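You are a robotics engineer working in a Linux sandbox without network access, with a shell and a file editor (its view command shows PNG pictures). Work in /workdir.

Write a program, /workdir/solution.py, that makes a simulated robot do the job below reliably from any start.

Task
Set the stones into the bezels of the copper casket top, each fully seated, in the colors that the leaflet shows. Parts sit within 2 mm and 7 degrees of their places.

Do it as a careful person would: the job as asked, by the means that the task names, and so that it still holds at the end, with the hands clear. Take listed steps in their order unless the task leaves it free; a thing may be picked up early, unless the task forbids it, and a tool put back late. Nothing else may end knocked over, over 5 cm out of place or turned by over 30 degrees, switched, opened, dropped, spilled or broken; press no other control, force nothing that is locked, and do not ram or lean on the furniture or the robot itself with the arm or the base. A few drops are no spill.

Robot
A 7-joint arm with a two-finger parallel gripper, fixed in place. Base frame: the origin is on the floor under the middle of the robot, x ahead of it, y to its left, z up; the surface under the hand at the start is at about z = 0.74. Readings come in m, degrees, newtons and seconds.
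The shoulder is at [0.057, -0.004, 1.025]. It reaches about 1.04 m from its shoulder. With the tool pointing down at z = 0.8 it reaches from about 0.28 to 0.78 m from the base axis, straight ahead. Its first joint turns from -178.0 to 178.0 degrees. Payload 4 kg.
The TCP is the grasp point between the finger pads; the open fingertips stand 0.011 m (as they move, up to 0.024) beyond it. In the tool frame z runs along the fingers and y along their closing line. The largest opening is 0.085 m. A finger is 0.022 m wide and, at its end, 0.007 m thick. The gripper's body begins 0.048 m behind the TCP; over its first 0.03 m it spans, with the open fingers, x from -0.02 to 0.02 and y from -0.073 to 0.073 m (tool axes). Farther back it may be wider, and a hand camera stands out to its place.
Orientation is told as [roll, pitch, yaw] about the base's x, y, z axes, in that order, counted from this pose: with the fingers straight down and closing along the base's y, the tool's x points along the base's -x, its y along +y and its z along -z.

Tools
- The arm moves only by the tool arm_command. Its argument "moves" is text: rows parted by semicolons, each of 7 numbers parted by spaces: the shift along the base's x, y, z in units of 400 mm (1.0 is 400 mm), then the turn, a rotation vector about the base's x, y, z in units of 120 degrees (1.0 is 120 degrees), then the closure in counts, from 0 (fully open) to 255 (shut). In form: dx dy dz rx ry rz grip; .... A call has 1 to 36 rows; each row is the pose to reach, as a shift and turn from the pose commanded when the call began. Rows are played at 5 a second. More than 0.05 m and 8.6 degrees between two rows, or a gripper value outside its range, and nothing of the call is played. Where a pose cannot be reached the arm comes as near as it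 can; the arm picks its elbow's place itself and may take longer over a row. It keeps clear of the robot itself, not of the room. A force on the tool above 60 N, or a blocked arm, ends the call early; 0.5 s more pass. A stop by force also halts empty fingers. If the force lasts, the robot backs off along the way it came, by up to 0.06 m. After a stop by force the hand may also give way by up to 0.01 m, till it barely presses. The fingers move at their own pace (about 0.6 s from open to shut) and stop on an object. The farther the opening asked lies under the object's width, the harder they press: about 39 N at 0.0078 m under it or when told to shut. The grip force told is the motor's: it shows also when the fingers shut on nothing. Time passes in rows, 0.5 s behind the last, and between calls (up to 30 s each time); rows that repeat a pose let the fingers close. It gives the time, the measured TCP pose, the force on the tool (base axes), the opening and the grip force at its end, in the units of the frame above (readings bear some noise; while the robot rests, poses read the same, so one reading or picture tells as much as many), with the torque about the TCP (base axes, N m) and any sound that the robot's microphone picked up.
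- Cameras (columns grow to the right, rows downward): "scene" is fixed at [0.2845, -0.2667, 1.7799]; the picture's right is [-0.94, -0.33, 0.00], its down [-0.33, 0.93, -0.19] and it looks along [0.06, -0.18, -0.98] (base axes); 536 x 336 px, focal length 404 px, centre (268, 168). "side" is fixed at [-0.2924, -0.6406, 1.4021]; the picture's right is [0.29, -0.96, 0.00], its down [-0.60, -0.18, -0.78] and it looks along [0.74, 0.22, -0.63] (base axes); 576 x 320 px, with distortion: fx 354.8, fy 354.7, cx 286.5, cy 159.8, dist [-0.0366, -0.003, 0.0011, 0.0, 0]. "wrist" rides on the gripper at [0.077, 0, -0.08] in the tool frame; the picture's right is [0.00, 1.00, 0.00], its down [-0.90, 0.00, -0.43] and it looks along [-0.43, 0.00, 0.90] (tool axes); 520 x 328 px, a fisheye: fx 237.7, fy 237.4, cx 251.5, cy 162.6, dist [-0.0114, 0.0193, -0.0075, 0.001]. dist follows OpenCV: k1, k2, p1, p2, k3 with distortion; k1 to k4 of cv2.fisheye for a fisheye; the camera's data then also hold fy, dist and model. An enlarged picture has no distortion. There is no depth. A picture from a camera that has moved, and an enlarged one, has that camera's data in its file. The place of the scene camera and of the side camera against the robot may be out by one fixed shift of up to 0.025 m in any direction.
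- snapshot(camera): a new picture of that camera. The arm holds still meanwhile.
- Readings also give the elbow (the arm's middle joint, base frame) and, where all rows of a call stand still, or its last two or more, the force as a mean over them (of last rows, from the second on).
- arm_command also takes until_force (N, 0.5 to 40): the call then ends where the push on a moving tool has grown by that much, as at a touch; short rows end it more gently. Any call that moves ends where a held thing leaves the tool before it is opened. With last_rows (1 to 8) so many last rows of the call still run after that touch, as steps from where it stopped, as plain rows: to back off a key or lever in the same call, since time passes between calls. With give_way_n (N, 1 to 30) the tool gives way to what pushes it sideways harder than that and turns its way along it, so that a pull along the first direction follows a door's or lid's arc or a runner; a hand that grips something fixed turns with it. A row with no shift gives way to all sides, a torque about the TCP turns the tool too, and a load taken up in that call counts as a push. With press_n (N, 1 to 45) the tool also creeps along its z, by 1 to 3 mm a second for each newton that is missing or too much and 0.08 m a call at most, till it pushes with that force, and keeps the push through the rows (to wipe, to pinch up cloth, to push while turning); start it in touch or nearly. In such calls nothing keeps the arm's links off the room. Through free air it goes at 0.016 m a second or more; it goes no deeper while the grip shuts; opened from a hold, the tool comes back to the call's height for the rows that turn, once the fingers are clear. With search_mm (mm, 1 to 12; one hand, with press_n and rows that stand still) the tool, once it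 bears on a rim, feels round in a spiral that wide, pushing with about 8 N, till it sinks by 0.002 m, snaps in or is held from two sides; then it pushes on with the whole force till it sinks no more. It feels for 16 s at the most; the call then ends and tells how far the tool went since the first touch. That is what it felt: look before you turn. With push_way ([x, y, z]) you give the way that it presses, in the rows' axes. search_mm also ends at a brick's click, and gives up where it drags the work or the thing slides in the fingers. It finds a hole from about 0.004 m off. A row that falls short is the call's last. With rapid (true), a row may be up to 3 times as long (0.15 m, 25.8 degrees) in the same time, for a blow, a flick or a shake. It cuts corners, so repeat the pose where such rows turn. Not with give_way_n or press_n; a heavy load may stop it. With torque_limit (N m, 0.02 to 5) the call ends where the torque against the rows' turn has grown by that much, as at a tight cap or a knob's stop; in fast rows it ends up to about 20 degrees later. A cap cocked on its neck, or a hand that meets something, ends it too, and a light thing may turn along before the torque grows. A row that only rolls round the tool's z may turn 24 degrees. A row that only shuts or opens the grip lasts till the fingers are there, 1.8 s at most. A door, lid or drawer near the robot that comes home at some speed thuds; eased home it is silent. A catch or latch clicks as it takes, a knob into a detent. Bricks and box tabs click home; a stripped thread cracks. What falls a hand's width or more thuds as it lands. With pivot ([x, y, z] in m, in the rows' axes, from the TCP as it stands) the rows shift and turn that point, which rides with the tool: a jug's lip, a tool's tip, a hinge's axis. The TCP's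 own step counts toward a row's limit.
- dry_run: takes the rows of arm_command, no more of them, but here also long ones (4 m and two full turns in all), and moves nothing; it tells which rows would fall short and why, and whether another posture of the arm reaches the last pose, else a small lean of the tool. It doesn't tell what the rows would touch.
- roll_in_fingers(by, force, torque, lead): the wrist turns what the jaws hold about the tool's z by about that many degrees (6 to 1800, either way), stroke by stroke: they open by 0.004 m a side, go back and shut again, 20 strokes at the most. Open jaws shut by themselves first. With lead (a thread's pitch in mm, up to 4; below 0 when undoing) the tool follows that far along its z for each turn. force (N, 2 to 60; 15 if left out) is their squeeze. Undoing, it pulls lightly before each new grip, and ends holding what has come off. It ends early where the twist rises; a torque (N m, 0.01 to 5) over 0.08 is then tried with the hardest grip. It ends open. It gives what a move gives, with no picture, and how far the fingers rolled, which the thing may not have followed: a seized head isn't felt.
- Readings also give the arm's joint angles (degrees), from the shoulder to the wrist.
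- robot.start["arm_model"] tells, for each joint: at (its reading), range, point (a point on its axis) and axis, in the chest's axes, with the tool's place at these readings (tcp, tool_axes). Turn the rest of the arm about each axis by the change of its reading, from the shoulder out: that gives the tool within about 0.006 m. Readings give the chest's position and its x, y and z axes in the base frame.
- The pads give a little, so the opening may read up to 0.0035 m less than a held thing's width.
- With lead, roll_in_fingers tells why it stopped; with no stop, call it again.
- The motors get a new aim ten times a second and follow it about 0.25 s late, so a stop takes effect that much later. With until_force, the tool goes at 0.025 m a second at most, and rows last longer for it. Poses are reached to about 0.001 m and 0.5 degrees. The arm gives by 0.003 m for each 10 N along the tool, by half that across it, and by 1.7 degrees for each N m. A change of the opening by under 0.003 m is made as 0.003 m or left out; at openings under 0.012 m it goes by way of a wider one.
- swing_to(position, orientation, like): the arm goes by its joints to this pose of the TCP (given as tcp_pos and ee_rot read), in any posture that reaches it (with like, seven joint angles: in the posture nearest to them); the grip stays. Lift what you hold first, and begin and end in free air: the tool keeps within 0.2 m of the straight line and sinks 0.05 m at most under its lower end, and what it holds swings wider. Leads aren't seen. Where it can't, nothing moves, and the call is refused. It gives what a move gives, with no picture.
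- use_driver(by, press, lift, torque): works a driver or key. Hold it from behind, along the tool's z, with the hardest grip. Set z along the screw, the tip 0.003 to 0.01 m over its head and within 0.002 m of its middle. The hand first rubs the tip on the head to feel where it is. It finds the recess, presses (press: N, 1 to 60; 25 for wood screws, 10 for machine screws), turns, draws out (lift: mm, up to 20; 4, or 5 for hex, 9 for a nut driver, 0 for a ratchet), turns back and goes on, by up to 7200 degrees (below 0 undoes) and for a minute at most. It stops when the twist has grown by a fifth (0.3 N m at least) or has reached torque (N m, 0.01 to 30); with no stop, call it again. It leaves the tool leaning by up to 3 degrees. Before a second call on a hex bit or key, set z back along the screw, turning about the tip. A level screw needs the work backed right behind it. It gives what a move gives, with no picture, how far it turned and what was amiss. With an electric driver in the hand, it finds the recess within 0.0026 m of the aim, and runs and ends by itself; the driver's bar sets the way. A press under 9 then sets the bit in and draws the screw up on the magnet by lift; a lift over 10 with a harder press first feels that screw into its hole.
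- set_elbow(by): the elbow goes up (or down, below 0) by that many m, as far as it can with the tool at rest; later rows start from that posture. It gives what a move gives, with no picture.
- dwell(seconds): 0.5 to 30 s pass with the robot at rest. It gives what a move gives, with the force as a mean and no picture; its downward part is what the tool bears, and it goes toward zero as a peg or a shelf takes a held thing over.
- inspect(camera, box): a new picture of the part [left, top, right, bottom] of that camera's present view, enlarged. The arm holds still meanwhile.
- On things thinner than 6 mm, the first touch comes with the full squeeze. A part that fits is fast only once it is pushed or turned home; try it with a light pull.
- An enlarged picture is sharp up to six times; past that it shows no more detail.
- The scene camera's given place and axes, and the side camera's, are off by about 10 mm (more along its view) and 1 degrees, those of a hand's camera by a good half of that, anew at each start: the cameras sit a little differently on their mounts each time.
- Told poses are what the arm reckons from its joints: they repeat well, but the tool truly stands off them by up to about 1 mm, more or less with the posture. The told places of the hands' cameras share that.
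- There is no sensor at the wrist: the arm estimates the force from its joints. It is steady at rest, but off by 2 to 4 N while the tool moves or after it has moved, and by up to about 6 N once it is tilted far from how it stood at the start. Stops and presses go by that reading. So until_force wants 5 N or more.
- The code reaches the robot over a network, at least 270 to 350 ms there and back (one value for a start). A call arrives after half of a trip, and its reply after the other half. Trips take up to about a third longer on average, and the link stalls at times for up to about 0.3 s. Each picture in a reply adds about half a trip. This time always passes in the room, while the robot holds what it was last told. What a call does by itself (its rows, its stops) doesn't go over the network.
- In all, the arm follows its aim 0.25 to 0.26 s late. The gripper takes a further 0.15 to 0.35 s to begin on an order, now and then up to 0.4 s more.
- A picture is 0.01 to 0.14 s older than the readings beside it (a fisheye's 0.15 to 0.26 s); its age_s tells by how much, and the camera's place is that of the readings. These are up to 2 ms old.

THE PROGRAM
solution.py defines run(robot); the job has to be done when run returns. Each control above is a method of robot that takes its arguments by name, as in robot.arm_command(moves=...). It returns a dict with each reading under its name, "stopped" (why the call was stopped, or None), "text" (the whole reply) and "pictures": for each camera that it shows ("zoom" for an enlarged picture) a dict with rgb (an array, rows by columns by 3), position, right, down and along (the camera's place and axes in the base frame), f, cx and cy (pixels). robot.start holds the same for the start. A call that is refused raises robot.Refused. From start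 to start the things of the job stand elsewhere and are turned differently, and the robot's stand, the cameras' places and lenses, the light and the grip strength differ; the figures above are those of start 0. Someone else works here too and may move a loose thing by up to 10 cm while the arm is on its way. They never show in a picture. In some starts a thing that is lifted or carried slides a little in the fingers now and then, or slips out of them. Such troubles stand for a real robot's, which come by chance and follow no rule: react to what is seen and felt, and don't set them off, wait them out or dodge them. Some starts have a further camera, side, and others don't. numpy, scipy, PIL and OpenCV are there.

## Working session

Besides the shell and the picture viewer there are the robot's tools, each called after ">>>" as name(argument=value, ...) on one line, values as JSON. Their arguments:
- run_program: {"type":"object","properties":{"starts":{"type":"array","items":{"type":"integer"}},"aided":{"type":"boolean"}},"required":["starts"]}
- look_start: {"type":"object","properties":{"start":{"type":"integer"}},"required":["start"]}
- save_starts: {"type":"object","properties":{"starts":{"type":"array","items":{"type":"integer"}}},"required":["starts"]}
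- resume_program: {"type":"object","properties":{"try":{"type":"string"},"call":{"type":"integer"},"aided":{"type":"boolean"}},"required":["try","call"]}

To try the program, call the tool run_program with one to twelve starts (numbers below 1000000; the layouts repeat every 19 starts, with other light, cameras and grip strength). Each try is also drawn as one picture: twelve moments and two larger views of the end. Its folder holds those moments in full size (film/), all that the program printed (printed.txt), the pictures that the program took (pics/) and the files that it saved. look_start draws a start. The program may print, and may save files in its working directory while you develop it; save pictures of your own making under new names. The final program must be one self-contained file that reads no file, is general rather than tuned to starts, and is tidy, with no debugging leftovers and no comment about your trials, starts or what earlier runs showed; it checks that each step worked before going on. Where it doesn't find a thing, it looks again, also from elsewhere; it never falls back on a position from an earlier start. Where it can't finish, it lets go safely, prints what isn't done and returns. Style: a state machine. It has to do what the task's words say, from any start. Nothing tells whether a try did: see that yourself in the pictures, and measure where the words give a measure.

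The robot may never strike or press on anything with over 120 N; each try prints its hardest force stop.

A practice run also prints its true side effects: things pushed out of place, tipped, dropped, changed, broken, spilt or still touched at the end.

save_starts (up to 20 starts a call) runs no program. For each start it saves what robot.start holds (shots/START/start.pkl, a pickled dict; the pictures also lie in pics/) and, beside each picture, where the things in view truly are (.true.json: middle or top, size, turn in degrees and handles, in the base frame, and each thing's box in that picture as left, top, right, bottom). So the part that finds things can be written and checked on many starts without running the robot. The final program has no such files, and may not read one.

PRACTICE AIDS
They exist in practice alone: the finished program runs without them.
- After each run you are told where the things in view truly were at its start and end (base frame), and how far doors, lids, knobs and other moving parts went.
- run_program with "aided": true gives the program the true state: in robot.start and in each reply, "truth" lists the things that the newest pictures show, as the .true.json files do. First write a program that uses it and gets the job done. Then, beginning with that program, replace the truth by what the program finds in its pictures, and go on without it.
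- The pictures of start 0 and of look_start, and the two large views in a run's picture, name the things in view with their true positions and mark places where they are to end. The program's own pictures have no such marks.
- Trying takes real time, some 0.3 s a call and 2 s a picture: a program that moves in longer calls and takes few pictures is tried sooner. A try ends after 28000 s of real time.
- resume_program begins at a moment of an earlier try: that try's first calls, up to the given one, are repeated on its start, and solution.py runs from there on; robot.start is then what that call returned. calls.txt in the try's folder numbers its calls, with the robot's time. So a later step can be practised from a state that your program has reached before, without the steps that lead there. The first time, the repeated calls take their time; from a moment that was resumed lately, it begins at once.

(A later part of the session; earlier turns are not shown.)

```bash
cd /workdir && ls runs | tail -12 && python3 an.py 016 | cut -c1-200 | head -150
```

```text
013_start13
014_start13
015_start13
015_start31
015_start35
015_start37
016_start21
016_start22
016_start23
016_start27
016_start33
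016_start36
== 016_start21
75 125 plan>approach c14.9 w34 firm 1 pick -15,-0/-10 -> PUT -15,0/-6 tilt 0 drop 1.1 
189 318 aim>insert dheld [ 0.2 -0.2 0. ] [-0. 0. 1.] casket [ 344.8 -473.9] -132.6 out0.30 adj2.52
212 362 look>plan tilt 90 yaw -149.9 [ 47.5 -644. 749.5] T[gre d[ 0.5 -0. 0.5] yaw 30 tilt 90] 1 fits, best lead ('0.52', '1.10') green
216 362 plan>approach c18.5 w40 firm 1 pick 7,8/-149 -> PUT -60,0/-4 tilt 22 drop 2.7 
260 454 approach>survey STRAIGHTEN [-91.4, 9.5, 1.3, 98.9, -0.7, 46.5, 1.0]
265 468 survey>choose --bbrr boards 2 spots 208 
335 569 plan>approach c4.0 w18 firm 1 pick -15,-0/-26 -> bezel12 -15,0/29 tilt 0 drop 21.1 
352 618 inspect>None s n 26 max [1.18, 2.08, 2.66]
cpu 22
se max 0.73 adj max 2.52 left -0.7..0.7
== 016_start22
20 42 survey>feel_table --bbggggppppprry boards 1 spots 191 
32 60 look>plan tilt 38 yaw -4.2 [ 547.8 -335.8 753.4] T[yel d[0.8 1.2 0.4] yaw 100 tilt 36] 1 fits, best lead ('0.50', '0.66') yellow
36 60 plan>approach c12.6 w24 firm 1 pick -30,-3/68 -> PUT 7,0/57 tilt 0 drop 1.1 
66 120 look>plan tilt 178 yaw -126.1 [ 327.9 -642. 753.2] T[pur d[-0.1 0. -3.8] yaw -127 tilt 0] 1 fits, best lead ('1.04', '1.86') purple
71 120 plan>approach c24.4 w20 firm 1 pick 32,1/121 -> PUT -60,0/5 tilt 90 drop 1.1 
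75 129 grasp>choose w 28.3 f 0 
78 153 look>plan tilt 90 yaw 46.5 [ 232.6 -620.7 758.5] T[pur d[-3.4 4.3 1.5] yaw 129 tilt 0] 10 fits, best lead ('3.10', '1.23') purple
91 153 plan>approach c14.5 w20 firm 1 pick -37,-6/28 -> PUT 30,-0/-80 tilt 23 drop 1.4 
92 158 approach>choose adj8.06
133 228 look>plan tilt 176 yaw -174.7 [ 492.8 -219.6 749.1] T[pur d[-0.2 1.4 1.1] yaw -175 tilt 180] 1 fits, best lead ('0.64', '1.90') purple
137 228 plan>approach c25.6 w20 firm 1 pick 31,-4/33 -> PUT -60,0/5 tilt 90 drop 1.1 
151 258 look>survey 
154 270 survey>choose --bbggggppprr boards 1 spots 193 
164 280 look>plan tilt 91 yaw -5.7 [ -22.6 -653.9 749.2] T[pur d[0.4 0.1 0.2] yaw -6 tilt 90] 1 fits, best lead ('0.47', '1.27') purple
168 280 plan>approach c16.7 w17 firm 1 pick -7,1/-88 -> PUT -0,-50/52 tilt 40 drop 7.2 
199 335 choose>look purple [ 330. -644. 749.] r0.70 setbacks 1 
199 341 look>plan tilt 177 yaw -125.8 [ 327.4 -642.2 753.1] T[pur d[-0.6 -0.2 -3.9] yaw -127 tilt 0] 1 fits, best lead ('0.87', '1.96') purple
204 341 plan>approach c25.1 w20 firm 1 pick -54,-3/-60 -> PUT 38,0/-58 tilt 90 drop 1.8 
208 355 grasp>choose w 27.5 f 0 
211 355 choose>look purple [ 235. -625. 749.] r0.65 setbacks 1 
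211 379 look>plan tilt 152 yaw 130.4 [ 235.1 -623.9 753.7] T[pur d[-0.9 1.1 -3.3] yaw 129 tilt 0] 10 fits, best lead ('2.89', '1.18') purple
223 379 plan>approach c23.5 w20 firm 1 pick -33,-6/20 -> PUT 30,0/74 tilt 90 drop 1.1 
226 389 grasp>choose w 27.5 f 0 
229 389 choose>look purple [ 235. -622. 749.] r0.65 setbacks 2 
229 410 look>plan tilt 138 yaw 125.3 [ 236.2 -625.3 754.7] T[pur d[ 0.2 -0.3 -2.3] yaw 129 tilt 0] 7 fits, best lead ('2.25', '1.03')STRAIGHTEN [-83.9, 9.5, 1.0, 98.9, -0.7, 46.3, 0.8] 7 fits, best le
240 410 plan>approach c24.0 w20 firm 1 pick -4,-6/25 -> PUT -53,-0/-2 tilt 90 drop 1.1 
242 415 approach>choose adj8.30
245 415 choose>look purple [ 327. -643. 749.] r0.70 setbacks 2 
245 422 look>plan tilt 153 yaw -126.2 [ 328.2 -641.6 753.3] T[pur d[ 0.2 0.4 -3.7] yaw -127 tilt 0] 1 fits, best lead ('1.87', '1.09') purple
250 422 plan>approach c25.2 w20 firm 1 pick -4,-1/-58 -> PUT -60,0/-101 tilt 98 drop 1.2 
252 430 approach>choose adj5.35
254 430 choose>look purple [ 330. -640. 749.] r0.69 setbacks 3 
278 474 choose>look purple [ 235. -624. 749.] r0.65 setbacks 3 
278 493 look>plan tilt 1 yaw 129.4 [ 235.9 -624.4 758.4] T[pur d[-0.1 0.6 1.4] yaw 129 tilt 0] 7 fits, best lead ('0.93', '5.30') purple
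287 493 plan>approach c10.8 w20 firm 1 pick -0,1/24 -> PUT -0,0/-90 tilt 0 drop 2.4 
318 564 look>plan tilt 178 yaw -0.6 [ 230.8 -719. 751.8] T[gre d[ 0.8 -1. -5.2] yaw 180 tilt 0] 7 fits, best lead ('1.23', '1.23') green
327 564 plan>approach c25.4 w40 firm 1 pick -60,-2/-15 -> PUT 30,0/59 tilt 90 drop 2.3 
331 574 grasp>choose w 47.7 f 0 
334 583 look>plan tilt 157 yaw -170.2 [ 124.7 -715.7 751.7] T[gre d[ 1.7 0.3 -2.3] yaw 11 tilt 24] 1 fits, best lead ('1.22', '0.93') green
340 583 plan>approach c32.8 w40 firm 1 pick -15,-19/3 -> PUT 41,0/108 tilt 111 drop 4.0 
353 615 look>plan tilt 91 yaw 121.4 [ 155.9 -509.3 749.9] T[gre d[-0.1 0.7 0.9] yaw 121 tilt 90] 1 fits, best lead ('0.42', '0.97') green
357 615 plan>approach c16.3 w17 firm 1 pick 7,1/20 -> PUT -0,-50/-4 tilt 40 drop 7.2 
370 646 look>plan tilt 91 yaw 92.0 [ 228.7 -411.8 749.8] T[gre d[0.7 0.2 0.8] yaw 91 tilt 90] 1 fits, best lead ('0.45', '1.18') green
374 646 plan>approach c16.4 w17 firm 1 pick 8,1/-20 -> PUT 0,-50/-4 tilt 40 drop 7.2 
387 674 look>plan tilt 90 yaw 105.1 [ 297.3 -306.7 749.7] T[gre d[0.3 0.3 0.7] yaw 105 tilt 90] 1 fits, best lead ('0.39', '1.11') green
391 674 plan>approach c16.5 w17 firm 1 pick -7,0/-23 -> PUT -0,-50/-20 tilt 40 drop 7.2 
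404 702 look>plan tilt 90 yaw 102.7 [ 226.9 -375. 749.9] T[gre d[-0.1 0. 0.9] yaw 102 tilt 90] 1 fits, best lead ('0.28', '1.26') green
408 702 plan>approach c16.4 w17 firm 1 pick -8,0/-11 -> PUT -0,-50/36 tilt 40 drop 7.2 
421 731 look>plan tilt 90 yaw 172.5 [ 318.8 -298. 749.6] T[gre d[-0.2 1. 0.6] yaw 172 tilt 90] 1 fits, best lead ('0.24', '1.40') green
425 731 plan>approach c16.7 w17 firm 1 pick -0,-0/42 -> PUT -0,-50/20 tilt 40 drop 6.6 
449 772 aim>insert dheld [-0.1 0.2 0. ] [-0. 0. 0.5] casket [ 421.5 -487.4] -135.2 out0.04 adj3.28
483 827 aim>insert dheld [-0.2 0.1 0. ] [-0. 0. -0.1] casket [ 422.1 -488. ] -135.2 out-0.10 adj3.30
489 836 choose>look green [ 230. -722. 749.] r0.74 setbacks 1 
489 850 look>plan tilt 179 yaw 179.0 [ 230.6 -718.7 752.2] T[gre d[ 0.6 -0.7 -4.8] yaw 180 tilt 0] 7 fits, best lead ('1.96', '1.77') green
498 850 plan>approach c24.9 w40 firm 1 pick -60,-1/-15 -> PUT 30,0/105 tilt 90 drop 1.1 
502 862 grasp>choose w 48.7 f 0 
505 873 look>plan tilt 177 yaw -110.5 [ 191. -761.4 750.2] T[red d[-0. -0.4 -6.8] yaw -111 tilt 0] 4 fits, best lead ('2.38', '1.91') red
513 873 plan>approach c23.4 w18 firm 1 pick -60,3/63 -> PUT 30,0/79 tilt 90 drop 1.2 
519 891 grasp>choose w 25.6 f 0 
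522 891 choose>look red [ 195. -762. 749.] r0.77 setbacks 1 
522 902 look>plan tilt 176 yaw -20.1 [ 190.7 -761.8 750.1] T[red d[-0.3 -0.8 -6.9] yaw -111 tilt 0] 4 fits, best lead ('2.08', '1.31') red
529 902 plan>approach c23.4 w18 firm 1 pick -59,3/63 -> PUT 30,0/79 tilt 90 drop 2.2 
533 916 grasp>choose w 25.6 f 0 
536 916 choose>look green [ 229. -722. 749.] r0.74 setbacks 2 
536 936 look>plan tilt 179 yaw -0.3 [ 230.9 -722.8 750.4] T[gre d[ 0.9 -1.8 -6.6] yaw -180 tilt 0] 10 fits, best lead ('2.94', '5.49') green
550 936 plan>approach c26.4 w18 firm 1 pick 30,1/-111 -> PUT -60,0/-94 tilt 90 drop 1.1 
552 943 approach>choose adj2.56
555 943 choose>look red [ 191. -769. 749.] r0.78 setbacks 2 
555 958 look>plan tilt 179 yaw -110.5 [ 190.9 -761.5 750. ] T[red d[-1.1 -0.5 -7. ] yaw -111 tilt 0] 4 fits, best lead ('2.30', '1.45') red
563 958 plan>approach c24.0 w18 firm 1 pick -52,1/61 -> PUT 38,0/109 tilt 90 drop 1.2 
569 976 grasp>choose w 25.6 f 0 
572 976 choose>look green [ 232. -726. 749.] r0.75 setbacks 3 
572 987 look>plan tilt 158 yaw 5.1 [ 229.6 -721.2 755.6] T[gre d[-0.4 -0.2 -1.4] yaw -180 tilt 0] 4 fits, best lead ('2.41', '1.45') green
578 987 plan>approach c25.5 w18 firm 1 pick 22,16/82 -> PUT -53,-0/-2 tilt 90 drop 1.1 
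580 996 approach>choose adj6.54
582 996 choose>look red [ 195. -763. 749.] r0.77 setbacks 3 
582 1008 look>plan tilt 178 yaw 69.6 [ 193.1 -761.1 750.1] T[red d[ 1.1 -0.1 -6.9] yaw -111 tilt 0] 4 fits, best lead ('2.09', '1.51') red
589 1008 plan>approach c24.9 w18 firm 1 pick -55,-0/61 -> PUT 38,0/-83 tilt 90 drop 1.1 
593 1017 grasp>choose w 25.6 f 0 
596 1017 choose>look green [ 225. -726. 749.] r0.74 setbacks 4 
596 1037 look>plan tilt 176 yaw -1.1 [ 231. -721.1 752.1] T[gre d[ 1. -0.1 -4.9] yaw -180 tilt 0] 10 fits, best lead ('3.14', '1.53') green
608 1037 plan>approach c25.9 w40 firm 1 pick -60,3/-13 -> PUT 30,0/-88 tilt 91 drop 2.2 
614 1050 grasp>choose w 47.7 f 0 
617 1069 survey>choose --bbgrr boards 2 spots 217 
632 1140 survey>choose --bbgrr boards 2 spots 297 STRAIGHTEN [22.5, 10.0, -4.4, 98.2, 1.1, 47.2, -0.7] STRAIGHTEN [-130.2, 9.6, 3.9, 98.7, -0.9, 46.6, 0.7]
676 1204 survey>choose ---bbgrr boards 2 spots 300 STRAIGHTEN [22.6, 9.8, -4.4, 98.6, 1.2, 46.5, -0.8]
719 1222 look>plan tilt 0 yaw 16.1 [ 519.9 -127.2 748.9] T[blu d[-0.1 0.8 0.9] yaw -163 tilt 0] 7 fits, best lead ('0.55', '0.75') blue
763 1280 plan>approach c13.7 w18 firm 1 pick -22,0/-24 -> PUT -22,0/-58 tilt 0 drop 1.1 
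787 1324 aim>insert dheld [-0.2 -0.6 -0. ] [-0. 0. 0.4] casket [ 422.3 -488. ] -135.2 out0.14 adj2.01
793 1333 choose>look red [ 191. -761. 758.] r0.77 setbacks 4 
801 1352 plan>approach c4.1 w18 firm 1 pick -15,-0/-30 -> bezel12 -15,0/109 tilt 0 drop 21.1 
818 1389 inspect>None  n 15 max [0.49, 0.52, 0.61]
cpu 77
se max 0.72 adj max 3.30 left -0.5..0.6
== 016_start23
25 52 survey>feel_table bbbggggppppprry boards 0 spots 179 
37 86 look>plan tilt 116 yaw 79.1 [ 689.6 -194.4 753.6] T[yel d[-1.4 0.6 -3.4] yaw -111 tilt 0] 10 fits, best lead ('2.50', '0.49') yellow
49 86 plan>approach c15.7 w24 firm 1 pick -56,-4/-22 -> PUT 30,-0/77 tilt 30 drop 1.8 
50 92 approach>choose adj5.47
53 92 choose>look yellow [ 691. -195. 748.] r0.66 setbacks 1 
53 114 look>plan tilt 116 yaw 117.1 [ 693.1 -196.9 752.9] T[yel d[ 2.1 -1.9 -4.1] yaw -111 tilt 0] 10 fits, best lead ('1.81', '0.32') yellow
66 114 plan>approach c21.0 w24 firm 1 pick 3,-0/-3 -> PUT -22,-0/-63 tilt 90 drop 1.1 
67 120 approach>choose adj5.63
70 120 choose>look yellow [ 691. -196. 748.] r0.66 setbacks 2 
70 143 look>plan tilt 116 yaw 33.8 [ 690.2 -193.6 753.4] T[yel d[-0.8 1.4 -3.6] yaw -111 tilt 0] 10 fits, best lead ('2.12', '0.61') yellow
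82 143 plan>approach c15.2 w24 firm 1 pick 34,-3/118 -> PUT -60,0/-3 tilt 23 drop 1.0 
84 150 approach>grasp tilt 116 yaw 33.8 [ 690.2 -193.6 753.4] T[yel d[-0.8 1.4 -3.6] yaw -111 tilt 0] adj2.41
86 156 grasp>choose w 31.8 f 0 
89 156 choose>look yellow [ 691. -196. 748.] r0.66 setbacks 3 
89 166 look>plan tilt 177 yaw 135.7 [ 691.6 -194.6 749.5] T[yel d[ 0.6 0.4 -7.5] yaw -111 tilt 0] 4 fits, best lead ('1.64', '0.61') yellow
95 166 plan>approach c22.5 w24 firm 1 pick 28,1/107 -> PUT -60,-0/-3 tilt 90 drop 1.1 
97 172 approach>choose adj2.27
99 172 choose>look yellow [ 691. -195. 748.] r0.66 setbacks 4 
99 182 look>plan tilt 177 yaw 70.1 [ 691.8 -194.7 749.5] T[yel d[ 0.8 0.3 -7.5] yaw -111 tilt 0] 4 fits, best lead ('1.49', '0.69') yellow
105 182 plan>approach c22.8 w24 firm 1 pick 28,2/116 -> PUT -60,0/-3 tilt 90 drop 1.1 
108 189 approach>choose adj2.47
110 209 survey>choose -bbbggggppppprry boards 0 spots 182 
124 268 survey>choose -bbbbggggppppprry boards 1 spots 269 
161 328 survey>choose --bbbggggppppprry boards 1 spots 268 
209 354 aim>insert dheld [ 1.2 0.1 -0.2] [ 0. -0.4 -0.3] casket [ 483.4 -398. ] -134.7 out0.76 adj2.13
215 377 look>plan tilt 149 yaw 40.8 [ 342.4 -589.8 752.9] T[pur d[ 0.4 0.2 -4.1] yaw 41 tilt 0] 4 fits, best lead ('1.73', '1.04') purple
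221 377 plan>approach c22.7 w20 firm 1 pick -29,-2/-78 -> PUT 30,0/99 tilt 90 drop 1.1 
224 386 grasp>choose w 27.6 f 0 
227 393 look>plan tilt 172 yaw -29.5 [ 312.4 -705.9 751.8] T[pur d[ 0.4 -0.9 -5.2] yaw -30 tilt 0] 1 fits, best lead ('1.31', '1.33') purple
232 393 plan>approach c25.8 w20 firm 1 pick 37,-3/-138 -> PUT -60,0/-1 tilt 90 drop 2.8 
233 401 approach>grasp tilt 172 yaw -29.5 [ 312.4 -705.9 751.8] T[pur d[ 0.4 -0.9 -5.2] yaw -30 tilt 0] adj2.11
236 407 grasp>choose w 27.6 f 0 
277 467 choose>look purple [ 344. -589. 748.] r0.65 setbacks 1 
277 479 look>plan tilt 151 yaw 40.7 [ 342.4 -589.7 752.8] T[pur d[ 0.4 0.3 -4.2] yaw 41 tilt 0] 4 fits, best lead ('1.89', '1.04') purple
283 479 plan>approach c22.8 w20 firm 1 pick -31,-2/-78 -> PUT 30,0/-4 tilt 90 drop 1.1 
286 490 grasp>choose w 27.6 f 0 
289 490 choose>look purple [ 314. -706. 748.] r0.75 setbacks 1 
289 502 look>plan tilt 178 yaw -30.7 [ 312.4 -705.7 752.6] T[pur d[ 0.4 -0.7 -4.4] yaw -30 tilt 0] 4 fits, best lead ('0.63', '2.28') purple
297 502 plan>approach c24.9 w20 firm 1 pick 32,-0/-140 -> PUT -60,0/-1 tilt 90 drop 1.1 
301 516 grasp>choose w 27.6 f 0 
304 537 look>plan tilt 178 yaw -42.3 [ 267.5 -675. 753.6] T[gre d[ 0.5 -0. -3.4] yaw 138 tilt 0] 10 fits, best lead ('0.67', '1.51') green
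318 537 plan>approach c25.2 w18 firm 1 pick 30,2/-141 -> PUT -60,0/-1 tilt 90 drop 1.1 
322 550 grasp>choose w 26.9 f 0 
```

```bash
cd /workdir && wc -l src/*.py && cat src/p6_job.py
```

```text
    81 src/dev.py
   240 src/p1_basics.py
   415 src/p2_vision.py
   274 src/p3_arm.py
   245 src/p4_scene.py
   286 src/p5_plan.py
   500 src/p6_job.py
  2041 total

# ---------------------------------------------------------------- the job

ROUGH_TABLE_HEIGHT = 0.74
LOOKING_OPENING = 0.06
SEATED_DEPTH = 1.3 * MM      # the largest errors of depth and of outline that a seated stone shows
SEATED_OUTLINE = 1.1 * MM
MISPLACED_OUTLINE = 2.5 * MM


class GiveUp(Exception):
    """The job can't be finished."""


class Job:
    """A state machine: each state is a method that returns the next state.

    find_casket > read_leaflet > calibrate > survey > feel_table > choose, then for each stone
    choose > look > plan > approach > grasp > carry > insert > release > choose,
    or, for one that lies badly, ... > grasp > put_down > look; at last inspect > park.
    """
    MOST_STATES, MOST_SETBACKS, MOST_BLOCKS = 700, 5, 20

    def __init__(self, robot):
        self.arm, self.scene = Arm(robot), Scene()
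        self.sightings, self.table_felt = [], False
        self.stone = self.shape = self.stone_pose = self.intent = self.held = None
        self.setbacks, self.put_aside, self.abandoned, self.doubted = [], [], [], []
        self.searches = self.inspections = self.insertions = self.blocks = 0
        self.pose_is_sure = self.casket_refound = False

    def run(self):
        state = self.find_casket
        try:
            for _ in range(self.MOST_STATES):
                try:
                    state = state()
                except Slipped:
                    state = self.after_slip
                except (Blocked, self.arm.robot.Refused):
                    state = self.after_block
                if state is None:
                    return
            raise GiveUp("too many attempts")
        except GiveUp as reason:
            print(f"Giving up: {reason}.")
        finally:
            self.park()

    # --- helpers

    @property
    def table(self):
        return ROUGH_TABLE_HEIGHT if self.scene.casket is None else self.scene.table

    def travel(self, goal, opening=None):
        """Goes over everything to a pose; False, without moving, if there is no way there."""
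        arm = self.arm
        if arm.crooked and not arm.holding:
            self.straighten()
        if self.scene.casket is None:
            poses = arm.arc(arm.pose, goal)
        else:
            cargo = [self.held.place(self.shape.vertices[::7])] if arm.holding else []
            poses = Planner(arm, self.scene).route(arm.pose, goal, cargo)
        if poses is None or ((arm.crooked or arm.strain(Pose.stack(poses)).max() > 0.1) and not arm.can_follow(poses)):
            return False
        if not arm.play(poses, opening):
            raise Blocked
        return True

    def overlook(self, azimuth, radius=0.55):
        """Takes the hand camera high over a place and gives that place; None if it is out of reach."""
        place = self.arm.around(azimuth, radius, self.table)
        pose = self.arm.viewpoint(place, tool_axes(azimuth, -25.0), 0.42)
        return place if self.travel(pose, None if self.arm.holding else FULL_OPENING) else None

    def straighten(self):
        """Takes the hand up and in, away from everything, and there brings the arm into its plain posture."""
        arm, azimuth = self.arm, self.arm.azimuth(self.arm.pose.p)
        lifted, high = arm.pose.raised(0.05), Pose(arm.pose.R, arm.around(azimuth, 0.5, self.table + 0.32))
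        arm.play(arm.line(arm.pose, lifted, 0.02) + arm.line(lifted, high, 0.035))
        if arm.pose.p[2] > self.table + 0.2:
            arm.swing_plainly(Pose(tool_axes(azimuth, -25.0), high.p))

    def carried(self):
        """The held stone, if any, as a solid."""
        return [(self.arm.pose @ self.held).place(self.shape.vertices)] if self.arm.holding else []

    def open_bezels(self):
        """The empty bezels of the leaflet's earliest unfinished step."""
        empty = [b for b in self.scene.bezels if not b.filled and b not in self.abandoned]
        shape = min((b.shape for b in empty), key=ASSEMBLY_ORDER.index, default=None)
        return [b for b in empty if b.shape is shape]

    def setbacks_at(self, thing):
        return sum(np.linalg.norm(place - thing.centre) < 0.02 for place in self.setbacks)

    def setback(self):
        self.setbacks.append(self.stone.centre)
        return self.choose

    # --- getting to know the place

    def find_casket(self):
        view = View(self.arm.robot.start["pictures"]["scene"])
        plates = [view.hit(plate, ROUGH_TABLE_HEIGHT) for plate, _ in copper_plates(view, 8)]
        plates = [plate for plate in plates if 0.3 < self.arm.radius(plate.mean(0)) < 0.9]
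        guess = max(plates, key=lambda plate: area_of(plate[:, :2]), default=self.arm.pose.p[None]).mean(0)
        for radius, offset in product((0.55, 0.68), (0, -25, 25, -50, 50, -80, 80)):
            place = self.overlook(self.arm.azimuth(guess) + offset, radius)
            if place is not None:
                match = match_casket(self.arm.picture(place, 0.26), self.scene.bezels, place[2] + RIM_HEIGHT)
                if match:
                    self.scene.casket = match[0]
                    return self.read_leaflet
        raise GiveUp("the casket is not to be found")

    def read_leaflet(self):
        arm, scene = self.arm, self.scene
        azimuth, radius = arm.azimuth(scene.casket.p), arm.radius(scene.casket.p)
        for back, offset in product((0.06, 0.0), (0, -14, 14, -30, 30)):
            if self.overlook(azimuth + offset, radius - back) is None:
                continue
            wide = arm.picture(arm.around(azimuth + offset, radius + 0.12, scene.table), 0.36)
            panels = [wide.hit(centroid(plate), scene.table + 0.05) for plate, _ in
                      sorted(copper_plates(wide, 4), key=lambda found: -area_of(found[0]))]
            for panel in [p for p in panels if np.linalg.norm(p - scene.casket.p) > 0.15][:3]:
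                close = arm.picture(panel, 0.09)
                readings = (read_panel(close, plate, scene.bezels) for plate, _ in copper_plates(close))
                colours = next(filter(None, readings), None)
                scene.leaflet = leaflet_foot(wide, panel, scene.table, scene.casket.p) if colours else None
                if scene.leaflet is not None:
                    for bezel, colour in zip(scene.bezels, colours):
                        bezel.colour = colour
                    return self.calibrate
        raise GiveUp("the leaflet can't be read")

    def calibrate(self):
        """Finds how the hand camera really sits by looking at the casket from several sides."""
        arm, scene = self.arm, self.scene
        sides = [(0, -20), (70, 15), (120, -10), (-90, -20), (-90, 15), (-130, 0), (0, 5), (90, -25), (-45, -10)]
        for offset, pitch in sides:
            R = tool_axes(arm.azimuth(scene.casket.p) + offset, pitch)
            if len(self.sightings) < 5 and self.travel(arm.viewpoint(scene.casket.p, R, 0.3, -8.0)):
                view = arm.picture(scene.casket.p, 0.16)
                match = match_casket(view, scene.bezels, scene.casket.p[2])
                if match:
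                    self.sightings.append((view, match[1]))
                    scene.casket = match[0]
        if len(self.sightings) >= 3:
            mount, casket, misfit = calibrate(self.sightings, scene.casket, 0.01)
            if misfit < 0.7 * MM:
                arm.mount, scene.casket = mount, casket
                return self.survey
        self.sightings, self.searches = [], self.searches + 1
        if self.searches > 2:
            raise GiveUp("the views of the casket don't agree")
        return self.find_casket

    def survey(self):
        """Maps the table from above; each fruitless search makes the next one wider."""
        arm, scene = self.arm, self.scene
        azimuth = arm.azimuth(scene.casket.p)
        span = 40 + 20 * min(self.searches, 2)
        offsets = np.arange(-span, span + 1, 20) * (1 if arm.azimuth(arm.pose.p) < azimuth else -1)
        views = []
        for radius, offset in product([0.55, 0.7][:1 + (self.searches > 1)], offsets):
            place = self.overlook(azimuth + offset, radius)
            if place is not None:
                views.append(arm.picture(place, 0.3))
        for view in views:
            match = match_casket(view, scene.bezels, scene.casket.p[2])
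            if match and np.abs(match[0].place(CASKET_OUTLINE) - scene.casket.place(CASKET_OUTLINE)).max() > 0.012:
                scene.casket = match[0]
        scene.map_table(views)
        scene.things = []
        for view in views:
            scene.observe(view)
        return self.choose if self.table_felt else self.feel_table

    def feel_table(self):
        """Touches a bare spot with the fingertips, which tells its height better than the camera does."""
        arm, scene = self.arm, self.scene
        self.table_felt = True
        handy = np.abs(arm.radius(scene.spots) - 0.52) + 0.2 * np.linalg.norm(scene.spots - arm.pose.p, axis=1)
        for spot in scene.spots[np.argsort(handy - np.minimum(scene.spot_room, 0.08))[:3]]:
            touch = Pose(tool_axes(arm.azimuth(spot)), np.r_[spot[:2], scene.table + tip_reach(0)])
            if self.travel(touch.raised(0.01), 0.0) and arm.feel(touch.raised(-0.008), 1.0 * MM, 6.0):
                error = arm.pose.p[2] - touch.p[2] + PAD_GIVE
                if abs(error) < 5 * MM:
                    seen_before = calibrate(self.sightings, scene.casket, 0.01)[1]
                    arm.mount = calibrate(self.sightings, seen_before.raised(error), 0.1 * MM)[0]
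                    scene.casket = scene.casket.raised(error)
                    break
        return self.choose

    def refind_casket(self):
        """Looks at the whole casket again, after it was not where it had been."""
        arm, scene = self.arm, self.scene
        self.casket_refound = True
        for offset in (0, -20, 20):
            place = self.overlook(arm.azimuth(scene.casket.p) + offset, arm.radius(scene.casket.p) - 0.06)
            match = place is not None and match_casket(arm.picture(place, 0.28), scene.bezels, scene.casket.p[2])
            if match:
                scene.casket = match[0]
                scene.track(arm.picture(scene.casket.p, 0.16), self.carried())
                return self.carry if arm.holding else self.survey
        return self.put_down if arm.holding else self.survey

    # --- taking a stone

    def choose(self):
        scene, bezels = self.scene, self.open_bezels()
        if self.doubted:
            return self.press
        if not bezels:
            return self.inspect
        usable = [t for t in scene.things if t.colour and self.setbacks_at(t) < self.MOST_SETBACKS]
        wanted = [t for t in usable if t.colour in {b.colour for b in bezels}]
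        if not wanted:
            self.searches += 1
            if self.searches <= 3:
                return self.survey
            self.abandoned += bezels
            self.searches = 0
            return self.choose
        self.stone = min(wanted, key=lambda t: self.setbacks_at(t) + np.linalg.norm(t.centre - self.arm.pose.p))
        # A stone that lies on the casket goes first, and so does one that hems in the chosen stone.
        in_the_way = [t for t in usable if scene.on_casket(t.centre) or (
            self.setbacks_at(self.stone) >= 2 and np.linalg.norm(t.centre - self.stone.centre) < 0.06)]
        self.stone = min(in_the_way + [self.stone], key=self.setbacks_at)
        self.shape = next((b.shape for b in bezels + scene.bezels if b.colour == self.stone.colour), None)
        if self.shape is None:
            self.stone.colour = ""
            return self.choose
        return self.look

    def look(self):
        """Finds the stone's pose from two or more sides."""
        arm, scene, stone = self.arm, self.scene, self.stone
        eyes, outlines, best, lead = [], [], None, 0.0
        for _ in range(5):
            expected = stone.centre
            if not any(self.travel(pose, LOOKING_OPENING)
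                       for pose in Planner(arm, scene, stone).viewpoints(expected, eyes)):
                break
            view = arm.picture(expected, 0.055)
            eyes.append(view.pose.p)
            scene.observe(view)
            if stone not in scene.things:
                self.setback()
                return self.survey
            seen = silhouette(view, stone.colour, stone.centre, 0.015, scene.look_alikes(stone))
            if seen is None:
                continue
            trials = [scene.resting_fit(stone, self.shape, [seen, other]) for other in outlines[-2:]]
            outlines.append(seen)
            if len(outlines) > 2:
                trials.append(scene.resting_fit(stone, self.shape, outlines[-3:]))
            if trials:
                best, lead = max(trials, key=lambda trial: min(trial[1], 1.0) - trial[0].cost / 2)
                if best.cost < 2.5 and lead > 0.6:
                    break
        if best is None or best.cost > 6:
            return self.setback()
        self.stone_pose = best.pose
        self.pose_is_sure = lead > 0.6 or any(np.linalg.norm(spot - stone.centre) < 0.03 for spot in self.put_aside)
        return self.plan

    def plan(self):
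        arm, scene = self.arm, self.scene
        # A stone that leans, or whose pose is in doubt, is first laid on the bare table and looked at again.
        plain = self.pose_is_sure and angle_between(self.stone_pose.R[:, 2], UP) < 8
        bezels = [b for b in self.open_bezels() if plain and b.colour == self.stone.colour]
        planner = Planner(arm, scene, self.stone)
        passed_over = self.setbacks_at(self.stone) // 2
        for plan in planner.plans(self.shape, self.stone_pose, bezels):
            poses = planner.whole_way(self.shape, self.stone_pose, plan)
            if poses is not None and arm.can_follow(poses):
                passed_over -= 1
                if passed_over < 0:
                    self.intent = plan
                    return self.approach
        return self.setback()

    def approach(self):
        """Goes to just short of the stone and makes sure that it still lies as it did."""
        arm, scene, grasp = self.arm, self.scene, self.intent.grasp
        if not self.travel((self.stone_pose @ grasp.tool).backed(APPROACH), grasp.width + PLAY):
            return self.setback()
        middle = self.stone_pose.point(self.shape.middle)
        view = arm.picture(middle, 0.05)
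        scene.observe(view)
        seen = silhouette(view, self.stone.colour, middle, 0.012, scene.look_alikes(self.stone))
        if seen is None:
            self.setback()
            return self.survey
        fit = StoneFitter(self.shape, [seen]).adjust(self.stone_pose, (0.8, 0.8, 0.15), (0.3, 0.3, 2))
        excess = seen.excess(self.stone_pose.place(self.shape.vertices))
        if fit.cost < 3 and np.abs(excess).max() < 3.5 * MM:
            self.stone_pose = fit.pose
        elif excess.max() > 2 * MM or np.median(np.abs(excess)) > 1.2 * MM:
            return self.setback()
        return self.grasp

    def grasp(self):
        arm, grasp = self.arm, self.intent.grasp
        goal = self.stone_pose @ grasp.tool
        arm.move(goal.backed(APPROACH - 0.01))
        arm.feel(goal, 5 * MM)
        if np.linalg.norm(arm.pose.p - goal.p) < 2.5 * MM:
            arm.grip(0.0)
            off = arm.width - grasp.width
            if arm.width > 0.012 and (-3.5 * MM < off < 2 * MM or not grasp.firm):
                # The fingers line the stone up with them, and centre it between them.
                planned, measured = grasp.tool.inverse(), arm.pose.inverse() @ self.stone_pose
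                self.held = planned.shifted((measured.p - planned.p) * [1, 0, 1])
                arm.holding, self.insertions, self.casket_refound = True, 0, False
                self.scene.things = [t for t in self.scene.things if t is not self.stone]
                return self.carry if self.intent.bezel else self.put_down
            arm.grip(grasp.width + PLAY)
        arm.move(arm.pose.backed(APPROACH))
        return self.setback()

    def put_down(self):
        """Puts the held stone on a bare spot: as planned or, failing that, wherever it can go."""
        arm, scene = self.arm, self.scene
        held = replace(self.intent.grasp, tool=self.held.inverse())
        others = Planner(arm, scene).put_downs(self.shape, arm.pose @ self.held, [held[None]])
        for plan in chain([] if self.intent.bezel else [self.intent], others):
            goal, spot = plan.goal @ plan.grasp.tool, plan.goal.point(self.shape.middle)
            if not self.travel(goal.raised(HOVER)):
                continue
            scene.observe(arm.picture(spot, 0.07), self.carried())
            if any(np.linalg.norm(t.centre - spot) < 0.04 for t in scene.things):
                continue
            if not arm.feel(goal.raised(0.008), 4 * MM, 8.0):
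                arm.feel(goal.raised(-0.009), 1.5 * MM, 6.0)
            rolled = abs(goal.R[2, 1]) > 0.2
            arm.grip(arm.width + (PLAY / 2 if rolled else 2 * PLAY))
            arm.move(retreat(arm.pose), 4 * MM)
            arm.move(arm.pose.raised(0.025))
            spot[2] = scene.table + STONE_HEIGHT / 2
            self.put_aside.append(spot)
            self.stone = Thing(self.stone.colour, spot, spot + 0.022 * level(np.arange(0.0, 360.0, 30.0)), 0.02)
            scene.things.append(self.stone)
            return self.choose
        raise GiveUp("there is no room to put a stone down")

    # --- setting it

    def seat_goal(self):
        """The tool's pose with the held stone seated, turned whichever alike way is nearest to the plan."""
        seats = self.scene.seat(self.intent.bezel) @ Pose(yaw(self.shape.turns), np.zeros((len(self.shape.turns), 3)))
        planned = self.intent.goal.R @ self.intent.grasp.tool.R
        goals = seats @ self.held.inverse()
        if self.shape is ROUND:
            up = self.held.R[:, 2]
            R = turn(swing(planned @ up, UP)) @ planned
            return Pose(R, seats.p[0] - R @ self.held.p)
        return goals[(goals.R * planned).sum((1, 2)).argmax()]

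    def carry(self):
        goal = self.seat_goal()
        if not Planner(self.arm, self.scene).fits(goal.raised(1.5 * MM), self.arm.width) or not self.travel(goal.raised(HOVER)):
            return self.put_down
        return self.aim

    def aim(self):
        """Measures the stone in the fingers and the bezel in one picture."""
        arm, scene, seat = self.arm, self.scene, self.scene.seat(self.intent.bezel)
        expected = arm.pose @ self.held
        view = arm.picture((expected.p + seat.p) / 2 + UP * 0.008, 0.055)
        seen = silhouette(view, self.stone.colour, expected.point(self.shape.middle), 0.015, scene.look_alikes(self.stone))
        fit = seen and held_fit(self.shape, seen, expected, arm.pose.R)
        if fit is None or fit.cost > 5 or np.linalg.norm(fit.pose.p - expected.p) > 0.012:
            return self.put_down
        self.held = arm.pose.inverse() @ fit.pose
        tracked = scene.track(view, self.carried()) or scene.track(arm.picture(seat.p, 0.13), self.carried())
        if tracked is None and not self.casket_refound:
            return self.refind_casket
        scene.observe(view, self.carried())
        if any(np.linalg.norm(t.centre - seat.p) < 0.03 for t in scene.things):
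            return self.put_down
        return self.insert if angle_between(self.seat_goal().R[:, 2], -UP) < 30 else self.put_down

    def insert(self):
        """Lowers the stone until it stops. Its depth, or else its outline, tells whether it is home."""
        arm, scene, bezel, goal = self.arm, self.scene, self.intent.bezel, self.seat_goal()
        arm.move(goal.raised(BEZEL_DEPTH + 0.008), 0.006)
        arm.feel(goal.raised(-0.006), 1.25 * MM, 10.0)
        for may_wriggle in (self.insertions > 0, False):
            left = arm.pose.p[2] - goal.p[2]
            if abs(left) < SEATED_DEPTH:
                return self.release
            if scene.seat_error(arm.picture(scene.seat(bezel).p + UP * 0.008, 0.04), bezel) < 0.7 * SEATED_OUTLINE:
                return self.release
            if not may_wriggle:
                break
            arm.wriggle(2.5 * MM, 10.0)
        self.insertions += 1
        arm.move(arm.pose.raised(0.014), 0.004)
        # Stopped higher than the rim, or lower than the seat, the stone must have slid in the fingers.
        self.held = self.held.shifted(arm.pose.R[2] * (np.clip(left, 0, BEZEL_DEPTH) - left))
        return self.aim if self.insertions < 2 else self.put_down

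    def release(self):
        """Lets go, and looks whether the stone sits in its bezel."""
        arm, scene, bezel = self.arm, self.scene, self.intent.bezel
        arm.grip(arm.width + PLAY)
        bezel.filled, bezel.felt, self.searches = True, False, 0
        arm.move(arm.pose.raised(APPROACH))
        view = arm.picture(scene.seat(bezel).point(self.shape.middle), 0.06)
        scene.track(view)
        self.judge(bezel, scene.seat_error(view, bezel))
        scene.observe(view)
        return self.choose

    def judge(self, bezel, error):
        """Notes what the error of its outline tells of a set stone: in place, out of place or to be felt."""
        bezel.filled = error < MISPLACED_OUTLINE
        if bezel.filled and error > SEATED_OUTLINE and not bezel.felt:
            self.doubted.append(bezel)

    def press(self):
        """Presses on a doubted stone with shut fingers, which tells how high it stands."""
        arm, bezel = self.arm, self.doubted.pop()
        top = self.scene.seat(bezel).point(UP * (STONE_HEIGHT + tip_reach(0) - PAD_GIVE))
        for offset in (0, 90, -90):
            touch = Pose(tool_axes(arm.azimuth(top) + offset), top)
            if self.travel(touch.raised(0.02), 0.0):
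                arm.feel(touch.raised(-0.007), 1.5 * MM, 8.0)
                bezel.felt = abs(arm.pose.p[2] - top[2]) < SEATED_DEPTH
                arm.move(arm.pose.raised(0.03))
                break
        bezel.filled = bezel.felt
        return self.choose if bezel.filled else self.survey

    # --- mishaps and the end

    def after_slip(self):
        self.arm.grip(max(self.arm.width, 0.03))
        return self.survey

    def after_block(self):
        arm = self.arm
        arm.play(arm.line(arm.pose, arm.pose.raised(0.04), 0.01))
        self.blocks += 1
        if self.blocks > self.MOST_BLOCKS:
            raise GiveUp("the arm is stopped again and again")
        if not all(b.colour for b in self.scene.bezels):
            return self.find_casket
        if arm.mount is ORIGIN:
            return self.calibrate
        if self.stone is not None:
            self.setback()
        return self.put_down if arm.holding else self.survey

    def inspect(self):
        """Looks at every stone once more, at a slant, and reopens the bezels where one doesn't sit."""
        arm, scene = self.arm, self.scene
        self.inspections += 1
        for along in (-0.085, 0.0, 0.085):
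            middle = scene.casket.point(np.array([along, 0.0, 0.016]))
            errors = {b: np.inf for b in scene.bezels if b.filled and abs(b.pose.p[0] - along) < 0.045}
            eyes = [middle + UP]
            while max(errors.values(), default=0) > SEATED_OUTLINE and len(eyes) < 4:
                poses = Planner(arm, scene).viewpoints(middle, eyes, distance=0.22)
                if not any(self.travel(pose, FULL_OPENING) for pose in poses):
                    break
                view = arm.picture(middle, 0.1)
                eyes.append(view.pose.p)
                if scene.track(view) is None and self.inspections < 3:
                    return self.refind_casket
                errors = {b: min(error, scene.seat_error(view, b)) for b, error in errors.items()}
            for bezel, error in errors.items() if len(eyes) > 1 else ():
                self.judge(bezel, error)
        if self.inspections >= 5 or not (self.doubted or self.open_bezels()):
            return None
        return self.survey if self.open_bezels() else self.press

    def park(self):
        """Lets go of whatever is held close over the table, takes the hand away and reports what is left."""
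        arm, scene = self.arm, self.scene
        try:
            if arm.holding:
                arm.feel(arm.pose.raised(scene.table - arm.pose.p[2]), 3 * MM, 6.0)
                arm.grip(arm.width + PLAY)
            if scene.casket is not None and self.overlook(arm.azimuth(scene.casket.p), 0.5) is None:
                arm.move(arm.pose.raised(0.1))
        except (Blocked, Slipped, arm.robot.Refused):
            print("The hand could not be taken all the way clear.")
        for bezel in scene.bezels:
            if not bezel.filled:
                print(f"Not done: no {bezel.colour} stone is seated in a {bezel.shape.name} bezel.")


def run(robot):
    Job(robot).run()
```

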